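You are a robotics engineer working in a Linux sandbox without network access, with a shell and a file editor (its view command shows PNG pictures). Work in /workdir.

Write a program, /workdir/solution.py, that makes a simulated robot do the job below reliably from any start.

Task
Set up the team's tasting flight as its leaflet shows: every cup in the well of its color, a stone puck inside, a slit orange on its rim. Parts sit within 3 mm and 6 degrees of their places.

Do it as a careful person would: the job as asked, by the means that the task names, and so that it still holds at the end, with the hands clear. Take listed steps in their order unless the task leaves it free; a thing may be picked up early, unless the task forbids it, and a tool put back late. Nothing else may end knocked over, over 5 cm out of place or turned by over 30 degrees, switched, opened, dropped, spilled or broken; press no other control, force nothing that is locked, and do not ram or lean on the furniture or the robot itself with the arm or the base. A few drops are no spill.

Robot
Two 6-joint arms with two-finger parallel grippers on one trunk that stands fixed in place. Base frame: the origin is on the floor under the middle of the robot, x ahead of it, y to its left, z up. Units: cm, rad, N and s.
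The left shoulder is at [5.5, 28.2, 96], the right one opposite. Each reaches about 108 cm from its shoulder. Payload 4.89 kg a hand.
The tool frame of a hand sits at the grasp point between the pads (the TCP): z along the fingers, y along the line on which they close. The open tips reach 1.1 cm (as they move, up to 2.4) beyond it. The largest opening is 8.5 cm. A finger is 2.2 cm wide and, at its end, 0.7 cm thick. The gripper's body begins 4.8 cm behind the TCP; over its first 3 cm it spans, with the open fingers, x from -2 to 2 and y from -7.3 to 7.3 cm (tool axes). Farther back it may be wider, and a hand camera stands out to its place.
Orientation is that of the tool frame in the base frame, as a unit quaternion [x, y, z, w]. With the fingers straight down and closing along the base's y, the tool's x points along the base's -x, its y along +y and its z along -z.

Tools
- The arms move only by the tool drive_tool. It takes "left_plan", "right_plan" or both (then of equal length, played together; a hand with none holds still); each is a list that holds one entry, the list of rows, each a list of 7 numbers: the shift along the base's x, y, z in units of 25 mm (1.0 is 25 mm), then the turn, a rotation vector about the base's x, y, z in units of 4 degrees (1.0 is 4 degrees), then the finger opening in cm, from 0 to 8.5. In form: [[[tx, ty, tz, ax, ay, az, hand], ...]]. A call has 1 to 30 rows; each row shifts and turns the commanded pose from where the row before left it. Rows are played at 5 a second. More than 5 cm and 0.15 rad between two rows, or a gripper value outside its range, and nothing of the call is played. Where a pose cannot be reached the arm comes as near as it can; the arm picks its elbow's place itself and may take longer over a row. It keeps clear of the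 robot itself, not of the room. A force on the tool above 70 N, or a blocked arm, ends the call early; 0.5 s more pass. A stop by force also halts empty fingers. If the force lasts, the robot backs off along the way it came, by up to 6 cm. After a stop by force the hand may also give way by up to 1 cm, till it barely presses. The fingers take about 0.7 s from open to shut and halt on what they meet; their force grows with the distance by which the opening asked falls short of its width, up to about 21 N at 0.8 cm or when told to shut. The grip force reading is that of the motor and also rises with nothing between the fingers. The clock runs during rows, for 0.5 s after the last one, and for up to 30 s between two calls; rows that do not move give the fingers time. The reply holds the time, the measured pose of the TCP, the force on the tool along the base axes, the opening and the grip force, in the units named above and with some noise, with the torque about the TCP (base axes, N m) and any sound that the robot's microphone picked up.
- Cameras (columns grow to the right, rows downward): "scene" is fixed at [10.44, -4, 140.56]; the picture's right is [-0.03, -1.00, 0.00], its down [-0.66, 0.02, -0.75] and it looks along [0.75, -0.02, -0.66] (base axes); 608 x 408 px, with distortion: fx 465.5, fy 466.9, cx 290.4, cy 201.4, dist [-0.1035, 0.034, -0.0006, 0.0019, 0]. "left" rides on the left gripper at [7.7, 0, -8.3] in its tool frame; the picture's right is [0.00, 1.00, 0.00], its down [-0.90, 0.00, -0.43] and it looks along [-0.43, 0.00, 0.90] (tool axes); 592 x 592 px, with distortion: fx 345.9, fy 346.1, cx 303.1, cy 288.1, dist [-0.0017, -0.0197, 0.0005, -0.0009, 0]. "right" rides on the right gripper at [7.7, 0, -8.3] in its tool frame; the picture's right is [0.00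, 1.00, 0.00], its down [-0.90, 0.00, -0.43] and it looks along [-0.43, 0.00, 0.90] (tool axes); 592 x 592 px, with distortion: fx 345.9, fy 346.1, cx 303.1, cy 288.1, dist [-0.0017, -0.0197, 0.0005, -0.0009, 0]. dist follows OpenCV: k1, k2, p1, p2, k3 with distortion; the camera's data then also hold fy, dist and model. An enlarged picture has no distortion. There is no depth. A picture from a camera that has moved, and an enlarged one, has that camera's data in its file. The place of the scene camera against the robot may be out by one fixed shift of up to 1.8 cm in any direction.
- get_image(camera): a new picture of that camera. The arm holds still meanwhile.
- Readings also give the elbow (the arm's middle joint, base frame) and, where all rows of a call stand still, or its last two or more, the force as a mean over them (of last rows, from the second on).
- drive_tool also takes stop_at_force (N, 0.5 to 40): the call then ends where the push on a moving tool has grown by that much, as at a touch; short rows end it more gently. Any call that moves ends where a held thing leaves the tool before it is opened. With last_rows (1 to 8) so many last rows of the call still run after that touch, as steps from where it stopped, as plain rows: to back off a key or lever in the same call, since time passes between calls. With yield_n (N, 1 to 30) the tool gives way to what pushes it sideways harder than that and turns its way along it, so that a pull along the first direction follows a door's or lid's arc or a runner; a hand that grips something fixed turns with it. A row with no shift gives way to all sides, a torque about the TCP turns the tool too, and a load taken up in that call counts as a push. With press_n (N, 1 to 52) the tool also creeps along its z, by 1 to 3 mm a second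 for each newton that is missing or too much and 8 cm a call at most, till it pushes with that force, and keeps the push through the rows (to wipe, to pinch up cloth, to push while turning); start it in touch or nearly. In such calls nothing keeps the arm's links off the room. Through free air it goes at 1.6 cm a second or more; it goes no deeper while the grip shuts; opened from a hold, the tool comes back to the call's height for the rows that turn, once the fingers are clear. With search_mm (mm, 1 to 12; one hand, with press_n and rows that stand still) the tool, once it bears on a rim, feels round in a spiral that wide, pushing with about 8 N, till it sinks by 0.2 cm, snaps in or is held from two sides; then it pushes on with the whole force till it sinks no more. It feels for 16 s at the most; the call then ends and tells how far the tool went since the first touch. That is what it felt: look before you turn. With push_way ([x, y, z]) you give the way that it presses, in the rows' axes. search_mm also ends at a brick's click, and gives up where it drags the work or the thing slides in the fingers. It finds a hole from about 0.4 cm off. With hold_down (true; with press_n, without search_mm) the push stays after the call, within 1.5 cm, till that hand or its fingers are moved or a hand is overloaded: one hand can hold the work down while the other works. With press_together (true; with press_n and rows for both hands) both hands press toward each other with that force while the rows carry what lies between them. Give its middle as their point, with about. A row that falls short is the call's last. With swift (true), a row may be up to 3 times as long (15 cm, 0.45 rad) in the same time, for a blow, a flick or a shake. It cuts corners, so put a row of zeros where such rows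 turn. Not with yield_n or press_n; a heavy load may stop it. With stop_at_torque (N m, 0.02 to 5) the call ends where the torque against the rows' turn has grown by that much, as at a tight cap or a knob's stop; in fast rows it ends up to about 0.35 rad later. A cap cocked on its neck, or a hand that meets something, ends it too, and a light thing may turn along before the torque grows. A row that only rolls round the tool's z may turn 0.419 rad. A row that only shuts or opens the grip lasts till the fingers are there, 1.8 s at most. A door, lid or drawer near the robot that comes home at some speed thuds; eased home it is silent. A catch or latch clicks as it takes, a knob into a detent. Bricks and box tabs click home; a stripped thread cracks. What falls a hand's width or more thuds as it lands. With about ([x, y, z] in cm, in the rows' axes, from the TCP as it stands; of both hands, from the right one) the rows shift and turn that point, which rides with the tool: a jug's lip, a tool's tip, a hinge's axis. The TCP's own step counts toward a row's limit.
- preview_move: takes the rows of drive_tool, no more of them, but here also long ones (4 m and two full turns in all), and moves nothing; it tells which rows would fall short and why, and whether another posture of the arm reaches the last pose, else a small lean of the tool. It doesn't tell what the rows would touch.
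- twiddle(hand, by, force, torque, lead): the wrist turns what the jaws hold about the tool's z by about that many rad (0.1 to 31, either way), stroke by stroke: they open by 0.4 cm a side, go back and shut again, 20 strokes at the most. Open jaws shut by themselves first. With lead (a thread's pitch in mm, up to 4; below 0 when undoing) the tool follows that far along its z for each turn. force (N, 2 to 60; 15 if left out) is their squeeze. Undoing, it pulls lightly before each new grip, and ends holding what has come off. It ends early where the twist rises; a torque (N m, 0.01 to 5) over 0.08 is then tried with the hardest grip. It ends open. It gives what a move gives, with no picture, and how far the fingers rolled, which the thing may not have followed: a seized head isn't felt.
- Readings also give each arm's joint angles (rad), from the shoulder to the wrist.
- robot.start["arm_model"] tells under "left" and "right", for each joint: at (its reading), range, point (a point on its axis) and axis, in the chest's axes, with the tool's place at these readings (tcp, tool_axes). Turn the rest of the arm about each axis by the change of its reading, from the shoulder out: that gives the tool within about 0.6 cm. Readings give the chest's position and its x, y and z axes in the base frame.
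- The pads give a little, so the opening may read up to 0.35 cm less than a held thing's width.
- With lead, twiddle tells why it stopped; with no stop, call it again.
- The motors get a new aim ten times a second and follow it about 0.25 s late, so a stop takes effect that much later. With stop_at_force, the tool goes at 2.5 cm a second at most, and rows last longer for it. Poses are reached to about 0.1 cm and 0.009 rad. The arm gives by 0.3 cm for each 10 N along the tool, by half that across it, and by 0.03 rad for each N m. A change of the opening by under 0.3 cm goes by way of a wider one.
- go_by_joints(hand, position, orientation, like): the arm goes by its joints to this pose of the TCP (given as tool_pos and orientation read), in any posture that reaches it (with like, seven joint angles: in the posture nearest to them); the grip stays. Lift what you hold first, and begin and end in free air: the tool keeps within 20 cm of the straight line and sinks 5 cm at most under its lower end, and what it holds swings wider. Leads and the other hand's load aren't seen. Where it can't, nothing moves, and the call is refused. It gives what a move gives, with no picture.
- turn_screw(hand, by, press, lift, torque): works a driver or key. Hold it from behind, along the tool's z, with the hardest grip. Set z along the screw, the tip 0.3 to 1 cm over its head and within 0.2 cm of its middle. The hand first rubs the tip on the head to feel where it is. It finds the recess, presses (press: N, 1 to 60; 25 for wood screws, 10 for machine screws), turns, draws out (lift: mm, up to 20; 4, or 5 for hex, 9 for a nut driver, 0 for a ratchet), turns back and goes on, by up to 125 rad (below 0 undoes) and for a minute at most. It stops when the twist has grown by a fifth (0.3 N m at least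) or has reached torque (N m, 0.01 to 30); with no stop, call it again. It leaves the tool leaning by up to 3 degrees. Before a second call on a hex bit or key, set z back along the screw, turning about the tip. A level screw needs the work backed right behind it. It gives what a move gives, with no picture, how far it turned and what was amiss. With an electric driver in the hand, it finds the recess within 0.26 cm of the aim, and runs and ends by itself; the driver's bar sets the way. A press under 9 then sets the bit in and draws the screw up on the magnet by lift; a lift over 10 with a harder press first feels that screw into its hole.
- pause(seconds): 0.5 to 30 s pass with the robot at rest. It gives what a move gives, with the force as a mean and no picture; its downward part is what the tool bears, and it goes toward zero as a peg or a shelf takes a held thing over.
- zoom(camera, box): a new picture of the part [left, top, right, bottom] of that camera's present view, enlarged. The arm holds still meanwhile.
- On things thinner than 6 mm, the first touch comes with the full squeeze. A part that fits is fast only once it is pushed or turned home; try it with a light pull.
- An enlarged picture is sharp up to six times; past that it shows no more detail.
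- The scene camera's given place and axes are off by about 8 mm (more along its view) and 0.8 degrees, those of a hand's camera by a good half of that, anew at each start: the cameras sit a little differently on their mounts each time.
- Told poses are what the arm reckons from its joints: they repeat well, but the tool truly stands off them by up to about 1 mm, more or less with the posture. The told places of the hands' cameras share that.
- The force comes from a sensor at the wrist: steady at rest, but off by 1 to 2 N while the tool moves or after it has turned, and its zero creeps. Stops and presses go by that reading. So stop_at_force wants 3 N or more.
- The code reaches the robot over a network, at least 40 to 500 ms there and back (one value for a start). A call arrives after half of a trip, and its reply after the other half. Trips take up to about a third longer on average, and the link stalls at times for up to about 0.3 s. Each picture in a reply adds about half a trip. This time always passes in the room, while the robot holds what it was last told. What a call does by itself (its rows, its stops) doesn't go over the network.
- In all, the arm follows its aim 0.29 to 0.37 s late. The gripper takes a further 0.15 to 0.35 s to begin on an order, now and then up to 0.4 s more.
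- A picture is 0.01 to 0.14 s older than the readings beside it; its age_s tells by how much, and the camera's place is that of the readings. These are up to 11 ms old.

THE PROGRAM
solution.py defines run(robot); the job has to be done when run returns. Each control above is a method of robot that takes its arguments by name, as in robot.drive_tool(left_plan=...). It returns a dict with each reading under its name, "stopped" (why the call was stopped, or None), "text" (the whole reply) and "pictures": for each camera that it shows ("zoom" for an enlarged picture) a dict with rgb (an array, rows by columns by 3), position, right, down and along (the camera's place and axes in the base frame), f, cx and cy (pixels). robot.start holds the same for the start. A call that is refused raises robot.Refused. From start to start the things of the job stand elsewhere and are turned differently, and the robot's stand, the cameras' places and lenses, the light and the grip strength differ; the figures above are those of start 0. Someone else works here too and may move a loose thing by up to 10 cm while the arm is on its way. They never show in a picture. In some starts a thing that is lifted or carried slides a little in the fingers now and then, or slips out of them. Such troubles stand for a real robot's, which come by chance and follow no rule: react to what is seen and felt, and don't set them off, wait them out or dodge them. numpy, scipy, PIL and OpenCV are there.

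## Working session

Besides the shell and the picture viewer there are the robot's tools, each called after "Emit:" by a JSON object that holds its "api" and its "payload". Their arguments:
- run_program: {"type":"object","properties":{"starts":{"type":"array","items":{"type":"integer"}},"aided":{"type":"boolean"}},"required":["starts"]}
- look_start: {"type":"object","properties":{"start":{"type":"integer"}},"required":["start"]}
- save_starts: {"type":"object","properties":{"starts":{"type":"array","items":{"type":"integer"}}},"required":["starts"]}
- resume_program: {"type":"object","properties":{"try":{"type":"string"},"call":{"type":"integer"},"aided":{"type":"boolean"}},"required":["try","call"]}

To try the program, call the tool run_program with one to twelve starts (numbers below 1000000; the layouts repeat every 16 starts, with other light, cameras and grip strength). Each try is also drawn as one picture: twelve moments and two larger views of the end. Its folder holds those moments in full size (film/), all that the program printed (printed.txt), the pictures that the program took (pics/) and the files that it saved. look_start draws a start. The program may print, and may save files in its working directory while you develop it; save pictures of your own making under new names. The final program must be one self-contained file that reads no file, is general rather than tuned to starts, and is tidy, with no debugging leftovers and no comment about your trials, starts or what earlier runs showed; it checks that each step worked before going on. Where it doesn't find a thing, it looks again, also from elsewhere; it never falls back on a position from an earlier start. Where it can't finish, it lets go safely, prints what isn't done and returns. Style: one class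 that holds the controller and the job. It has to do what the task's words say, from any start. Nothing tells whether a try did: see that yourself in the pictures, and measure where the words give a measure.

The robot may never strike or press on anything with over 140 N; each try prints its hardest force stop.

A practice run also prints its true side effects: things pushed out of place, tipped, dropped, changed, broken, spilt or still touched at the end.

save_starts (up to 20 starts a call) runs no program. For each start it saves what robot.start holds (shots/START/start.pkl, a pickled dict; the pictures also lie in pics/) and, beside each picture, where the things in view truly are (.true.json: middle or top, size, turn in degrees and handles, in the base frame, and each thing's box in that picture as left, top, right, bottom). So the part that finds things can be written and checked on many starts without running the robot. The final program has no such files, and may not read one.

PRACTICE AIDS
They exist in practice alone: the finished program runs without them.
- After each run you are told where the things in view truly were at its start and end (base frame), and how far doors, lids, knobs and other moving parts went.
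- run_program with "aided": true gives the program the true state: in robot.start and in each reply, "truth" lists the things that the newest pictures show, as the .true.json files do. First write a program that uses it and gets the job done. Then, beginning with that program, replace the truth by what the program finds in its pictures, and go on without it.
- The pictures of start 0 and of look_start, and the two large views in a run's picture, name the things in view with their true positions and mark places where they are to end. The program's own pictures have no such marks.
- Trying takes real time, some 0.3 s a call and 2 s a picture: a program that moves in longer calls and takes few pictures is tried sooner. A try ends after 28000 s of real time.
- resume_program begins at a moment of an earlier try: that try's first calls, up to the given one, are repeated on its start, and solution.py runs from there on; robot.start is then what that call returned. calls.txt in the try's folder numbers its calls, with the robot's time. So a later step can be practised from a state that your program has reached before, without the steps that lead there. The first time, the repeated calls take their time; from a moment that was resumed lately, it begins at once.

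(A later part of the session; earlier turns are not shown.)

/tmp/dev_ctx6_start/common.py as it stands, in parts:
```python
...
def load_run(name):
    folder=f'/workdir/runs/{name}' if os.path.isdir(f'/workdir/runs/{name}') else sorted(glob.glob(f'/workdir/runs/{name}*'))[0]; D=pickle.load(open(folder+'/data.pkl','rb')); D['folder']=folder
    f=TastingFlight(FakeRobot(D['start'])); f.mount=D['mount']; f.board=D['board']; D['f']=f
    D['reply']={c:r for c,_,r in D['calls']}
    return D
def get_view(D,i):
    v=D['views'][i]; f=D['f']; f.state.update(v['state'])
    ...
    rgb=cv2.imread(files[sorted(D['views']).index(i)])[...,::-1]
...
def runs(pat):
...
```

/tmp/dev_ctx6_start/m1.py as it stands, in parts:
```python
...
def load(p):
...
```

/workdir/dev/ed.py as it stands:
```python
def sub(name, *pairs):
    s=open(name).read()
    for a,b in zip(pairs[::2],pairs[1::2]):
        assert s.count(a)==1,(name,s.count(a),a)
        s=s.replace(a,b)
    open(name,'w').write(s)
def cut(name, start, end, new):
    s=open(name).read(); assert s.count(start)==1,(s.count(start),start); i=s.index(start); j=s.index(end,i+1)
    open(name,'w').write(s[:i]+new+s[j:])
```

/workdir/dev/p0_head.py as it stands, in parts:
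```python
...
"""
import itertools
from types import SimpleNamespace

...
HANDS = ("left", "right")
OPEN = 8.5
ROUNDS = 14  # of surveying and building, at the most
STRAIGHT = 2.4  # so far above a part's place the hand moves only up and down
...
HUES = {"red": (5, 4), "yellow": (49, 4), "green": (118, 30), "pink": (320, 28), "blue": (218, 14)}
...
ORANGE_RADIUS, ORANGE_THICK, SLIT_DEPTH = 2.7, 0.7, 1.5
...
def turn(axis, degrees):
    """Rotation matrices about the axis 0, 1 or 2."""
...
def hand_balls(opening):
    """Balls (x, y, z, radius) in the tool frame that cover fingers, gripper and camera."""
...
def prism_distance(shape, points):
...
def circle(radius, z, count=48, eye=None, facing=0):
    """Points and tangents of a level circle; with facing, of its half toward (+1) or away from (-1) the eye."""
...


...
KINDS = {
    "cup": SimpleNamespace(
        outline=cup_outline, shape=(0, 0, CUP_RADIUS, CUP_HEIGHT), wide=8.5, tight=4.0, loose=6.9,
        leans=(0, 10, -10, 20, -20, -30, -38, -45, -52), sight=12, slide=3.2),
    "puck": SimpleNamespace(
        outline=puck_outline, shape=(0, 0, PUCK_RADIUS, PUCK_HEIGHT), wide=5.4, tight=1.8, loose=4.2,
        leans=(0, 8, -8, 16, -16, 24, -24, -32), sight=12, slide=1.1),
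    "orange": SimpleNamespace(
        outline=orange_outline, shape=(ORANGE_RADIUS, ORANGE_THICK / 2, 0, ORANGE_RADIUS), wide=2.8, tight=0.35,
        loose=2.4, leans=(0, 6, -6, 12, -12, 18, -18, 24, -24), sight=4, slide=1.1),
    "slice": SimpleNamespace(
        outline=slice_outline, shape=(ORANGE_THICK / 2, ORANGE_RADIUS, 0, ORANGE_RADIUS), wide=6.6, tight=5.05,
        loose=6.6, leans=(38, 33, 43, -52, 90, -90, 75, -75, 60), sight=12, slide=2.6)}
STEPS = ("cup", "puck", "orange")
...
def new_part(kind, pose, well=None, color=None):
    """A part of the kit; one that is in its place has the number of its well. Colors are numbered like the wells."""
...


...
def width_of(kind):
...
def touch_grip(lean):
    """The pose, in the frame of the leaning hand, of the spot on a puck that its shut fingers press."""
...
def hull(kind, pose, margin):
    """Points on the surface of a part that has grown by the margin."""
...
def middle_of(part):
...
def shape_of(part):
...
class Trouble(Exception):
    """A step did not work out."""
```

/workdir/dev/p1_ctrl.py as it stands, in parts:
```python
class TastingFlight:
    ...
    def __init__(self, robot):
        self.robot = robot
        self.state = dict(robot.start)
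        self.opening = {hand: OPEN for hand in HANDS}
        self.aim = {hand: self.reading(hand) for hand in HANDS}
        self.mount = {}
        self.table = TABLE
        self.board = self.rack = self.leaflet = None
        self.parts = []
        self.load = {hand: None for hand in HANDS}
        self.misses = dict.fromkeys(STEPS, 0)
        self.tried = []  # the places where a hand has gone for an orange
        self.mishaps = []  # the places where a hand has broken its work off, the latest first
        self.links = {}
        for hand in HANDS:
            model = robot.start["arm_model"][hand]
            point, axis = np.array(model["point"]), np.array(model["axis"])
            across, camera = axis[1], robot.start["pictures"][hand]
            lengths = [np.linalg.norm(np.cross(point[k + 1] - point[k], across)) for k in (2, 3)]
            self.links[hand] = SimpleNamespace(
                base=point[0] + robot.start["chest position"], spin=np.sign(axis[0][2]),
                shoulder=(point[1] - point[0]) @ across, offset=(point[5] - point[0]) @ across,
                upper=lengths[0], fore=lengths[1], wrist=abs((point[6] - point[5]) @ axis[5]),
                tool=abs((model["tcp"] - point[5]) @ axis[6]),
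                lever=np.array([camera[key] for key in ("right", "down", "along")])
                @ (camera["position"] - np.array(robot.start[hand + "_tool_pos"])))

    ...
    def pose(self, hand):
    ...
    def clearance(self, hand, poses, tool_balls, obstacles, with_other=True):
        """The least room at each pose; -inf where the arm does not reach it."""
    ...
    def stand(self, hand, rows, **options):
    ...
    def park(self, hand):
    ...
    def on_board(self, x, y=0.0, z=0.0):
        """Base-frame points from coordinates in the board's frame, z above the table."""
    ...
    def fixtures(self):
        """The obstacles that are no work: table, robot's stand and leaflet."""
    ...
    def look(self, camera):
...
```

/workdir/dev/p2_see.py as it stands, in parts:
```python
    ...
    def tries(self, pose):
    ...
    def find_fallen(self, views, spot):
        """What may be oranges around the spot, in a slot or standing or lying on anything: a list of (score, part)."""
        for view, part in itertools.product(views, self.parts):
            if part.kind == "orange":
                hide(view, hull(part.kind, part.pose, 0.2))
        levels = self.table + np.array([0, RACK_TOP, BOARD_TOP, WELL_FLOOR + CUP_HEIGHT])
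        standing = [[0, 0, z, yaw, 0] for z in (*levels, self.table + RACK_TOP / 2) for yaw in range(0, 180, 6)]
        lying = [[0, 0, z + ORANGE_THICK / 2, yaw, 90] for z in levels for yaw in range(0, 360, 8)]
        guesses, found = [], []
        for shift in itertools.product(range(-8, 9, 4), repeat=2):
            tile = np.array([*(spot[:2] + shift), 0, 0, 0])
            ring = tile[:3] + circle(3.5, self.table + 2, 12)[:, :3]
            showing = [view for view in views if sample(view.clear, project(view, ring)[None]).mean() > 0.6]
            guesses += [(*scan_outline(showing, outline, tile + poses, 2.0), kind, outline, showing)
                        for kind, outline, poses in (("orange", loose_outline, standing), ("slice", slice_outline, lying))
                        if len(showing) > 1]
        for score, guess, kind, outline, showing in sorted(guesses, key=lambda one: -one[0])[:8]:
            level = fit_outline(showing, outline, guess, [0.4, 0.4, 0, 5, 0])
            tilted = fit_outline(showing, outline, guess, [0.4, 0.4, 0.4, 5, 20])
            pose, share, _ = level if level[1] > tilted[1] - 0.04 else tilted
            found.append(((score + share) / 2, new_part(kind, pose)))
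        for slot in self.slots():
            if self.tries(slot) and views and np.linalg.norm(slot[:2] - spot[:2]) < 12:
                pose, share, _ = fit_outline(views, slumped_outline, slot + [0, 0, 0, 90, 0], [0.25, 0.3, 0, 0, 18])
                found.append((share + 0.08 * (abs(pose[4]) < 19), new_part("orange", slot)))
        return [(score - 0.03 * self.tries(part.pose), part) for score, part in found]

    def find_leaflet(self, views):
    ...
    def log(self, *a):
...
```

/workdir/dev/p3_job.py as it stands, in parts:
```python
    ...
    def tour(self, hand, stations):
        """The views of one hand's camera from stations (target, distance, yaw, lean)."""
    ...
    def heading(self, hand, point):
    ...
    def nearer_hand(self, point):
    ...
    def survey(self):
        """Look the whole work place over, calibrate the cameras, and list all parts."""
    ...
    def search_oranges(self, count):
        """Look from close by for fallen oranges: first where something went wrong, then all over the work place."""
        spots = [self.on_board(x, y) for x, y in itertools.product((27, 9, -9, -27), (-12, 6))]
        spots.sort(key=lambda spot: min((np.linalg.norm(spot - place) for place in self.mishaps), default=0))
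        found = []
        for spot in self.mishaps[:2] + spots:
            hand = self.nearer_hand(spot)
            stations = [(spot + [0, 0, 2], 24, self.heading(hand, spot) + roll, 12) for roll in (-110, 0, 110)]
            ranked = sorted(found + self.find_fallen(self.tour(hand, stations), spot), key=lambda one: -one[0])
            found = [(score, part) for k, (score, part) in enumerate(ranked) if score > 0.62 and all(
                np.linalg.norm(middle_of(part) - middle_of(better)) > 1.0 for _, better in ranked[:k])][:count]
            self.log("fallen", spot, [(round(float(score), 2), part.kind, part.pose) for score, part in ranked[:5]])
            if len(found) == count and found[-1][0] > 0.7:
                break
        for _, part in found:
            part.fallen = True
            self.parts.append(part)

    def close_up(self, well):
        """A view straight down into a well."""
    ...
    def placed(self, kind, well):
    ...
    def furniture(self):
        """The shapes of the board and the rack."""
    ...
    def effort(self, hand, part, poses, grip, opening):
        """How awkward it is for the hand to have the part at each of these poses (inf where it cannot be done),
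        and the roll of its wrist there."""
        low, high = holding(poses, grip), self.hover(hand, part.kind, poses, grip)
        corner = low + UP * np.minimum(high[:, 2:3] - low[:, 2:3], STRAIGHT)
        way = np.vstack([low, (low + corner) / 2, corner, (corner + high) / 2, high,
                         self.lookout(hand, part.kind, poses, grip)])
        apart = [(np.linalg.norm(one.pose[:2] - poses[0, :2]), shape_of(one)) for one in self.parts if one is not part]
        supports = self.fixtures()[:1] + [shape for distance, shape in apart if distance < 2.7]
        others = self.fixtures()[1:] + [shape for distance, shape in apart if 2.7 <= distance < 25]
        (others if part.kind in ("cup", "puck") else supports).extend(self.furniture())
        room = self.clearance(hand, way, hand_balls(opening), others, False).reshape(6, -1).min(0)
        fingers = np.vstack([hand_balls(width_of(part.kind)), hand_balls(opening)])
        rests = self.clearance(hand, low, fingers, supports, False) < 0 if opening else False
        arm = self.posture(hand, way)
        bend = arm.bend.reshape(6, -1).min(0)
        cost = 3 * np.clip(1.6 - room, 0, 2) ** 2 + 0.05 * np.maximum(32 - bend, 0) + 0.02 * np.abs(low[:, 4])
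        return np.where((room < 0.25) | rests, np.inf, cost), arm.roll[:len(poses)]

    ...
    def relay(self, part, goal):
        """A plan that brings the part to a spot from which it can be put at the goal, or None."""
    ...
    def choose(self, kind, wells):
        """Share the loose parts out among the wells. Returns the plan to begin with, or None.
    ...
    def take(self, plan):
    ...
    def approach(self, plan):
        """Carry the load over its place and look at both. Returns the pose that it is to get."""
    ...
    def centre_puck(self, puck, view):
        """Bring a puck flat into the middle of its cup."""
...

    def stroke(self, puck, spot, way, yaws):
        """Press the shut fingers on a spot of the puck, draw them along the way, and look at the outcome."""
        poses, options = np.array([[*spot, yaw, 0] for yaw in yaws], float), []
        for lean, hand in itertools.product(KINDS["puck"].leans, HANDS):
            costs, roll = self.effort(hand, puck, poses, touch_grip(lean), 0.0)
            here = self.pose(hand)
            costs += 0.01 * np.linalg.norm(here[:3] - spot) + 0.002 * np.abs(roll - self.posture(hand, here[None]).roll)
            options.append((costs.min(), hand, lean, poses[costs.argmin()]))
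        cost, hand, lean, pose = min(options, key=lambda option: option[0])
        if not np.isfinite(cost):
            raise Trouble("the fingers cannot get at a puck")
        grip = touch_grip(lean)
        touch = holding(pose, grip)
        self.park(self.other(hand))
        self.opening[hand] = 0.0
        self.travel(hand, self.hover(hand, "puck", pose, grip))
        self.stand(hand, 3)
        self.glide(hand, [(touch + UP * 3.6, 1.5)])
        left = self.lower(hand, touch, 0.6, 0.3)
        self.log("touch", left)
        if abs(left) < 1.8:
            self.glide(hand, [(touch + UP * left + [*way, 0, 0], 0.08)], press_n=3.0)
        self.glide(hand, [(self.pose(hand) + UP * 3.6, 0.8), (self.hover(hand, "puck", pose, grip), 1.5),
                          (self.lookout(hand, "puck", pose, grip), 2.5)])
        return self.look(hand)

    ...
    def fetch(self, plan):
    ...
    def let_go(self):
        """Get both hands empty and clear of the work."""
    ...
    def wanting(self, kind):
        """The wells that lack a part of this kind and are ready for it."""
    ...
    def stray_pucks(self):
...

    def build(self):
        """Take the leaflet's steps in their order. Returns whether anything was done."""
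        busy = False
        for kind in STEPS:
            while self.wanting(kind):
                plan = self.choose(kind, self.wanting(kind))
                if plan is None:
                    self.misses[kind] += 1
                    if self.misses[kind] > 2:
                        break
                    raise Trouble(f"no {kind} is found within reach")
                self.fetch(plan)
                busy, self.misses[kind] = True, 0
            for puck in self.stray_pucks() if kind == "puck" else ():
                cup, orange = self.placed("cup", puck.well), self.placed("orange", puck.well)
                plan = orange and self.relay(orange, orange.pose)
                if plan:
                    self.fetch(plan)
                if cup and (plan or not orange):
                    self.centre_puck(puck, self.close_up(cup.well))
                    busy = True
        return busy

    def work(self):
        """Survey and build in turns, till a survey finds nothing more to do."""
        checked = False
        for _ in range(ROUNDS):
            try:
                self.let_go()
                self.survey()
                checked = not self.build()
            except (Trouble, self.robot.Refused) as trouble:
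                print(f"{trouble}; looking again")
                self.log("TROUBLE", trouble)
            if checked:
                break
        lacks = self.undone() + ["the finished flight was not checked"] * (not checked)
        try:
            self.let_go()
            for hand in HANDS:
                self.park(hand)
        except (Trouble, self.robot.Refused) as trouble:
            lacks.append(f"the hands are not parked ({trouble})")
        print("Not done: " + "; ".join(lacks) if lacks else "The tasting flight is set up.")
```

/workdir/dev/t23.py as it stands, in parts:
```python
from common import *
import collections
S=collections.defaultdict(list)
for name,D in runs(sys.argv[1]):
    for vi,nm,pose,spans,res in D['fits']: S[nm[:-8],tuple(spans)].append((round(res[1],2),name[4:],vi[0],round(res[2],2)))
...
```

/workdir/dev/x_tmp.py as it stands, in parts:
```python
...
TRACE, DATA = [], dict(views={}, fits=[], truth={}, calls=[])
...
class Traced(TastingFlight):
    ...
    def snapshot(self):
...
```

View /tmp/m.png

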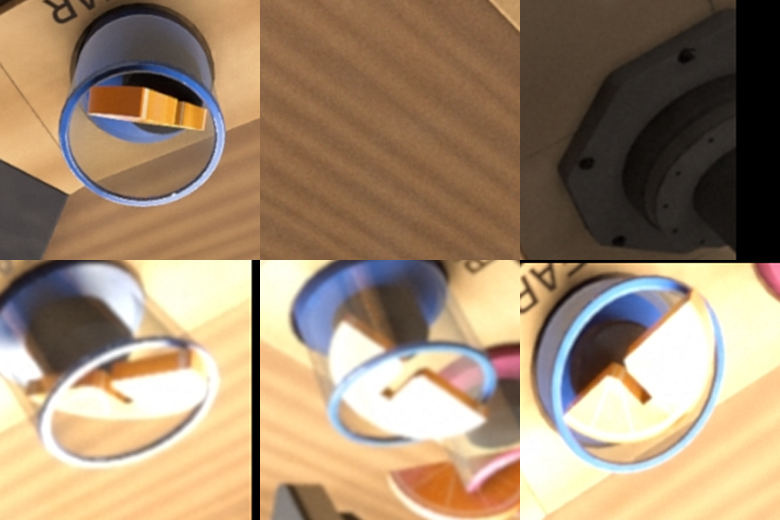

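```bash
cd /workdir/dev
python3 - <<'E'
from ed import *
sub('p0_head.py','ROUNDS = 14  # of surveying and building, at the most','''ROUNDS = 20  # of surveying and building, at the most
PATIENCE = 5  # so many rounds in a row may fail at one step''')
sub('p2_see.py','''        return [(score - 0.03 * self.tries(part.pose), part) for score, part in found]
''','''        cups = [shape_of(part) for part in self.parts if part.kind == "cup"]
        return [(score - 0.03 * self.tries(part.pose), part) for score, part in found
                if all(prism_distance(cup, middle_of(part)) > 0 for cup in cups)]
''','share + 0.08 * (abs','share + 0.1 * (abs')
sub('p3_job.py','if score > 0.62 and all(','if score > 0.7 and all(','if len(found) == count and found[-1][0] > 0.7:','if len(found) == count:',
'''[shape for distance, shape in apart if distance < 2.7]
''','''[shape for distance, shape in apart if distance < 2.7 and opening]
''',
'''        fingers = np.vstack([hand_balls(width_of(part.kind)), hand_balls(opening)])
        rests = self.clearance(hand, low, fingers, supports, False) < 0 if opening else False
''','''        fingers = np.vstack([hand_balls(min(width_of(part.kind), opening)), hand_balls(opening)])
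        rests = self.clearance(hand, low, fingers, supports, False) < 0
''',
'''    def stroke(self, puck, spot, way, yaws):
        """Press the shut fingers on a spot of the puck, draw them along the way, and look at the outcome."""
''','''    def shove(self, part):
        """Draw a fallen part that the fingers cannot get round toward open room."""
        points, middle = hull(part.kind, part.pose, 0), middle_of(part)
        shapes = [shape_of(one) for one in self.parts if one is not part] + self.fixtures()[1:] + self.furniture()
        ways = np.vstack([circle(length, 0, 24)[:, :3] for length in (4, 7, 10)])
        paths = middle + np.linspace(0, 1, 11)[:, None, None] * ways
        paths[..., 2] = points[:, 2].min() + 0.6
        walls = [shape for shape in shapes if shape[0][2] + shape[2][2] > paths[0, 0, 2]]
        gaps = np.min([prism_distance(shape, paths) for shape in walls], axis=0)
        room = np.min([prism_distance(shape, paths[-1] * [1, 1, 0] + [0, 0, self.table]) for shape in shapes], axis=0)
        merit = np.minimum(room, 5) - 8 * np.maximum(np.minimum(gaps[0], 2.5) - gaps.min(0), 0) - 0.1 * ways[:, 0]
        way = ways[np.argmax(merit - 0.1 * np.linalg.norm(ways, axis=1))]
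        top = points[:, 2].max() if part.kind != "slice" else middle[2] + ORANGE_THICK / 2
        self.log("shove", part.kind, part.pose, way)
        self.stroke(part, np.array([*middle[:2], top]), way, np.arange(0, 360, 10))

    def stroke(self, part, spot, way, yaws):
        """Press the shut fingers on a spot of the part, draw them along the way, and look at the outcome."""
''',
'self.effort(hand, puck, poses, touch_grip(lean), 0.0)','self.effort(hand, part, poses, touch_grip(lean), 0.0)',
'''Trouble("the fingers cannot get at a puck")''','''Trouble(f"the fingers cannot get at the {part.kind}")''',
'''[*way, 0, 0], 0.08)], press_n=3.0)''','''[*way, 0, 0], max(0.08, np.linalg.norm(way) / 30))], press_n=3.0)''')
cut('p3_job.py','    def build(self):','    def work(self):','''    def put_all(self, kind):
        """Put the parts of this kind into the wells that are ready for them."""
        for _ in range(4 * len(HUES)):
            if not self.wanting(kind):
                return
            plan = self.choose(kind, self.wanting(kind))
            if plan is None:
                break
            self.fetch(plan)
            self.misses[kind] *= plan.well is None
        fallen = [part for part in self.parts if part.fallen and KINDS[part.kind].step == kind]
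        if fallen:
            self.shove(fallen[self.misses[kind] % len(fallen)])
        raise Trouble(f"a fallen {kind} had to be drawn clear" if fallen else f"no {kind} is found within reach")

    def centre_all(self):
        """Bring the pucks that are off into the middles of their cups, taking down an orange that is in the way."""
        for puck in self.stray_pucks():
            orange = self.placed("orange", puck.well)
            plan = orange and self.relay(orange, orange.pose)
            if plan:
                self.fetch(plan)
            if plan or not orange:
                self.centre_puck(puck, self.close_up(puck.well))

    def build(self):
        """Take the leaflet's steps in their order; a step that keeps failing is left. Returns whether any was due."""
        busy = False
        for step in ("cup", "puck", "centring", "orange"):
            if self.misses[step] < PATIENCE and (self.stray_pucks() if step == "centring" else self.wanting(step)):
                busy = True
                try:
                    self.centre_all() if step == "centring" else self.put_all(step)
                except Trouble:
                    self.misses[step] += 1
                    raise
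        return busy

''')
sub('p1_ctrl.py','self.misses = dict.fromkeys(STEPS, 0)','self.misses = collections.Counter()  # rounds in a row that have failed, by step')
sub('p0_head.py','import itertools\n','import collections\nimport itertools\n',
'outline=cup_outline, shape','step="cup", outline=cup_outline, shape','outline=puck_outline, shape','step="puck", outline=puck_outline, shape',
'outline=orange_outline, shape','step="orange", outline=orange_outline, shape','outline=slice_outline, shape','step="orange", outline=slice_outline, shape')
E
cat > b_drops.py <<'E'

class Clumsy(Traced):
    armed = None

    def call(self, control, **arguments):
        for hand in HANDS:
            rows = arguments.get(hand + "_plan", [[]])[0]
            if self.armed is not None and self.load[hand] and len(rows) > 3 and sys._getframe(2).f_code.co_name == "travel":
                first = int(self.armed * (len(rows) - 3))
                del rows[first + 3:]
                for row in rows[first:]:
                    row[6] = width_of(self.load[hand].part.kind) + 0.45
                rows += [[0] * 6 + [rows[-1][6]]] * 2 + [[0] * 6 + [self.opening[hand]]] * 3
                TRACE.append(f"DROP {self.load[hand].part.kind} call {self.count + 1} row {first}")
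                self.armed = None
                return dict(super().call(control, **arguments), stopped="the held thing left the tool")
        return super().call(control, **arguments)


def run(robot):
    f = Clumsy(robot)
    rng = np.random.default_rng(int(abs(robot.start["pictures"]["scene"]["f"]) * 1000))
    DATA["cases"] = []
    kind = "cup" if rng.random() < 0.45 else "puck"
    try:
        f.survey()
        if kind == "puck":
            try:
                f.put_all("cup")
            except Trouble:
                f.let_go(); f.survey(); f.put_all("cup")
        known = []
        for k in range(5):
            plan = f.choose(kind, f.wanting(kind))
            if plan is None: break
            known = [p.pose[:2] for p in f.parts if p.kind == kind and p is not plan.part] + known
            try:
                f.take(plan)
                f.armed = rng.random() ** 1.3
                f.approach(plan)
            except Trouble as t:
                TRACE.append(f"TROUBLE {t}")
            f.armed = None
            f.stand(plan.hand, 10)
            f.let_go()
            f.parts = [p for p in f.parts if p is not plan.part]
            views = [f.look(plan.hand)]
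            for hand in HANDS: f.park(hand)
            views.append(f.look("scene"))
            T = {tuple(t["centre"]): t for v in views for t in DATA["truth"].get(v.index, []) if kind in t["name"]}
            new = [t for t in T.values() if all(np.linalg.norm(np.array(t["centre"][:2]) - q) > 0.8 for q in known)]
            known = [np.array(t["centre"][:2]) for t in T.values()]
            TRACE.append(f"FELL {kind} from b{(f.mishaps[0] - f.on_board(0)) @ turn(2, f.board[2])} " + "; ".join(
                f"b{(np.array(t['centre']) - f.on_board(0)) @ turn(2, f.board[2])} t{t['tilt']}" for t in new))
            for t in new:
                spot = np.array([*t["centre"][:2], 76]) + [*rng.uniform(-4, 4, 2), 0]
                hand = f.nearer_hand(spot)
                if t["tilt"] > 2 or t["centre"][2] > (76.9 if kind == "cup" else 74.9):
                    close = f.tour(hand, [(spot, 24, f.heading(hand, spot) + roll, 12) for roll in (-110, 0, 110)])
                    DATA["cases"].append(dict(truth=t, spot=spot, close=[v.index for v in close], snap=f.snapshot()))
                if kind == "cup" and t["tilt"] < 2:
                    f.parts.append(new_part("slice", [*t["centre"][:2], t["centre"][2] + 0.1, 0, 0]))
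    except Exception:
        print(traceback.format_exc()[-400:]); TRACE.append(traceback.format_exc())
    open("trace.txt", "w").write("\n".join(TRACE) + "\n")
    DATA.update(mount=f.mount, board=f.board, start=robot.start)
    pickle.dump(DATA, open("data.pkl", "wb"))
E
python3 - <<'E'
from ed import *
sub('b_drops.py','''            plan = f.choose(kind, f.wanting(kind))
''','''            f.righting = lambda: None
            plan = f.choose(kind, f.wanting(kind))
''')
E
cat > t69.py <<'E'
from common import *
for s in (114,115,116,117,118,120):
    D=load_run(f'027_start{s}'); f=D['f']; k=max(D['snap']); f.__dict__.update(pickle.loads(D['snap'][k]))
    for c,_,r in D['calls']: f.state.update(r)
    for p in f.parts:
        if p.fallen:
            def stroke(part,spot,way,yaws):
                poses=np.array([[*spot,y,0] for y in yaws],float)
                c=min(f.effort(h,part,poses,touch_grip(l),0.0)[0].min() for h in HANDS for l in KINDS['puck'].leans)
                R=turn(2,f.board[2]); print(s,part.kind,'at b',(spot-f.on_board(0))@R,'way b',way@R,'cost %.1f'%c)
            f.stroke=stroke; f.shove(p)
E
python3 t69.py; ./mkb.sh b_drops
```

```text
114 slice at b [ 8.66 -7.58  1.28] way b [-4.    0.01  0.  ] cost 0.0
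114 orange at b [ 3.4  -2.38  4.5 ] way b [-5.01 -8.65  0.  ] cost 2.2
115 orange at b [11.78 -3.85  4.5 ] way b [-7.08 -7.07  0.  ] cost 0.1
116 slice at b [10.24 -3.77  2.5 ] way b [-7.06 -7.08  0.  ] cost 3.8
117 slice at b [-5.19  6.98  0.7 ] way b [-3.45  2.03  0.  ] cost 0.7
117 slice at b [17.63 -7.01  1.41] way b [-8.7  -4.93  0.  ] cost 0.0
118 slice at b [ 12.21 -10.69   1.26] way b [-4.94 -4.96  0.  ] cost 0.0
120 slice at b [12.41  7.19  0.7 ] way b [-3.47  1.99  0.  ] cost 0.0
120 slice at b [-8.51 -1.75  2.5 ] way b [-4.99 -8.67  0.  ] cost 5.7
1797 solution.py
```

```bash
cd /workdir; ls; ls dev; wc -l dev/p*.py solution.py
```

```text
cams.py
dev
pics
runs
shots
solution.py
start0
b_dropall.py
b_drops.py
b_err.py
b_fall.py
b_full.py
b_right.py
b_topple.py
common.py
ed.py
final.py
lib0.py
lib1.py
m1.py
mk.sh
mkb.sh
mkres.py
mont.py
old_p2.txt
old_p3.txt
p0_head.py
p1_ctrl.py
p2_see.py
p3_job.py
t1.py
t10.py
t11.py
t12.py
t13.py
t14.py
t15.py
t16.py
t17.py
t18.py
t19.py
t2.py
t20.py
t21.py
t22.py
t23.py
t3.py
t30.py
t31.py
t32.py
t33.py
t34.py
t35.py
t36.py
t37.py
t38.py
t39.py
t4.py
t40.py
t41.py
t42.py
t43.py
t44.py
t45.py
t46.py
t47.py
t48.py
t49.py
t5.py
t50.py
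t51.py
t52.py
t53.py
t6.py
t60.py
t61.py
t62.py
t63.py
t64.py
t65.py
t66.py
t67.py
t68.py
t69.py
t7.py
t8.py
t9.py
t_board.py
t_board2.py
x_base.py
x_collect.py
x_dev.py
x_drop.py
x_drop_body.py
x_res.py
x_seat.py
x_seat_body.py
x_tmp.py
   489 dev/p0_head.py
   342 dev/p1_ctrl.py
   216 dev/p2_see.py
   576 dev/p3_job.py
  1797 solution.py
  3420 total
```

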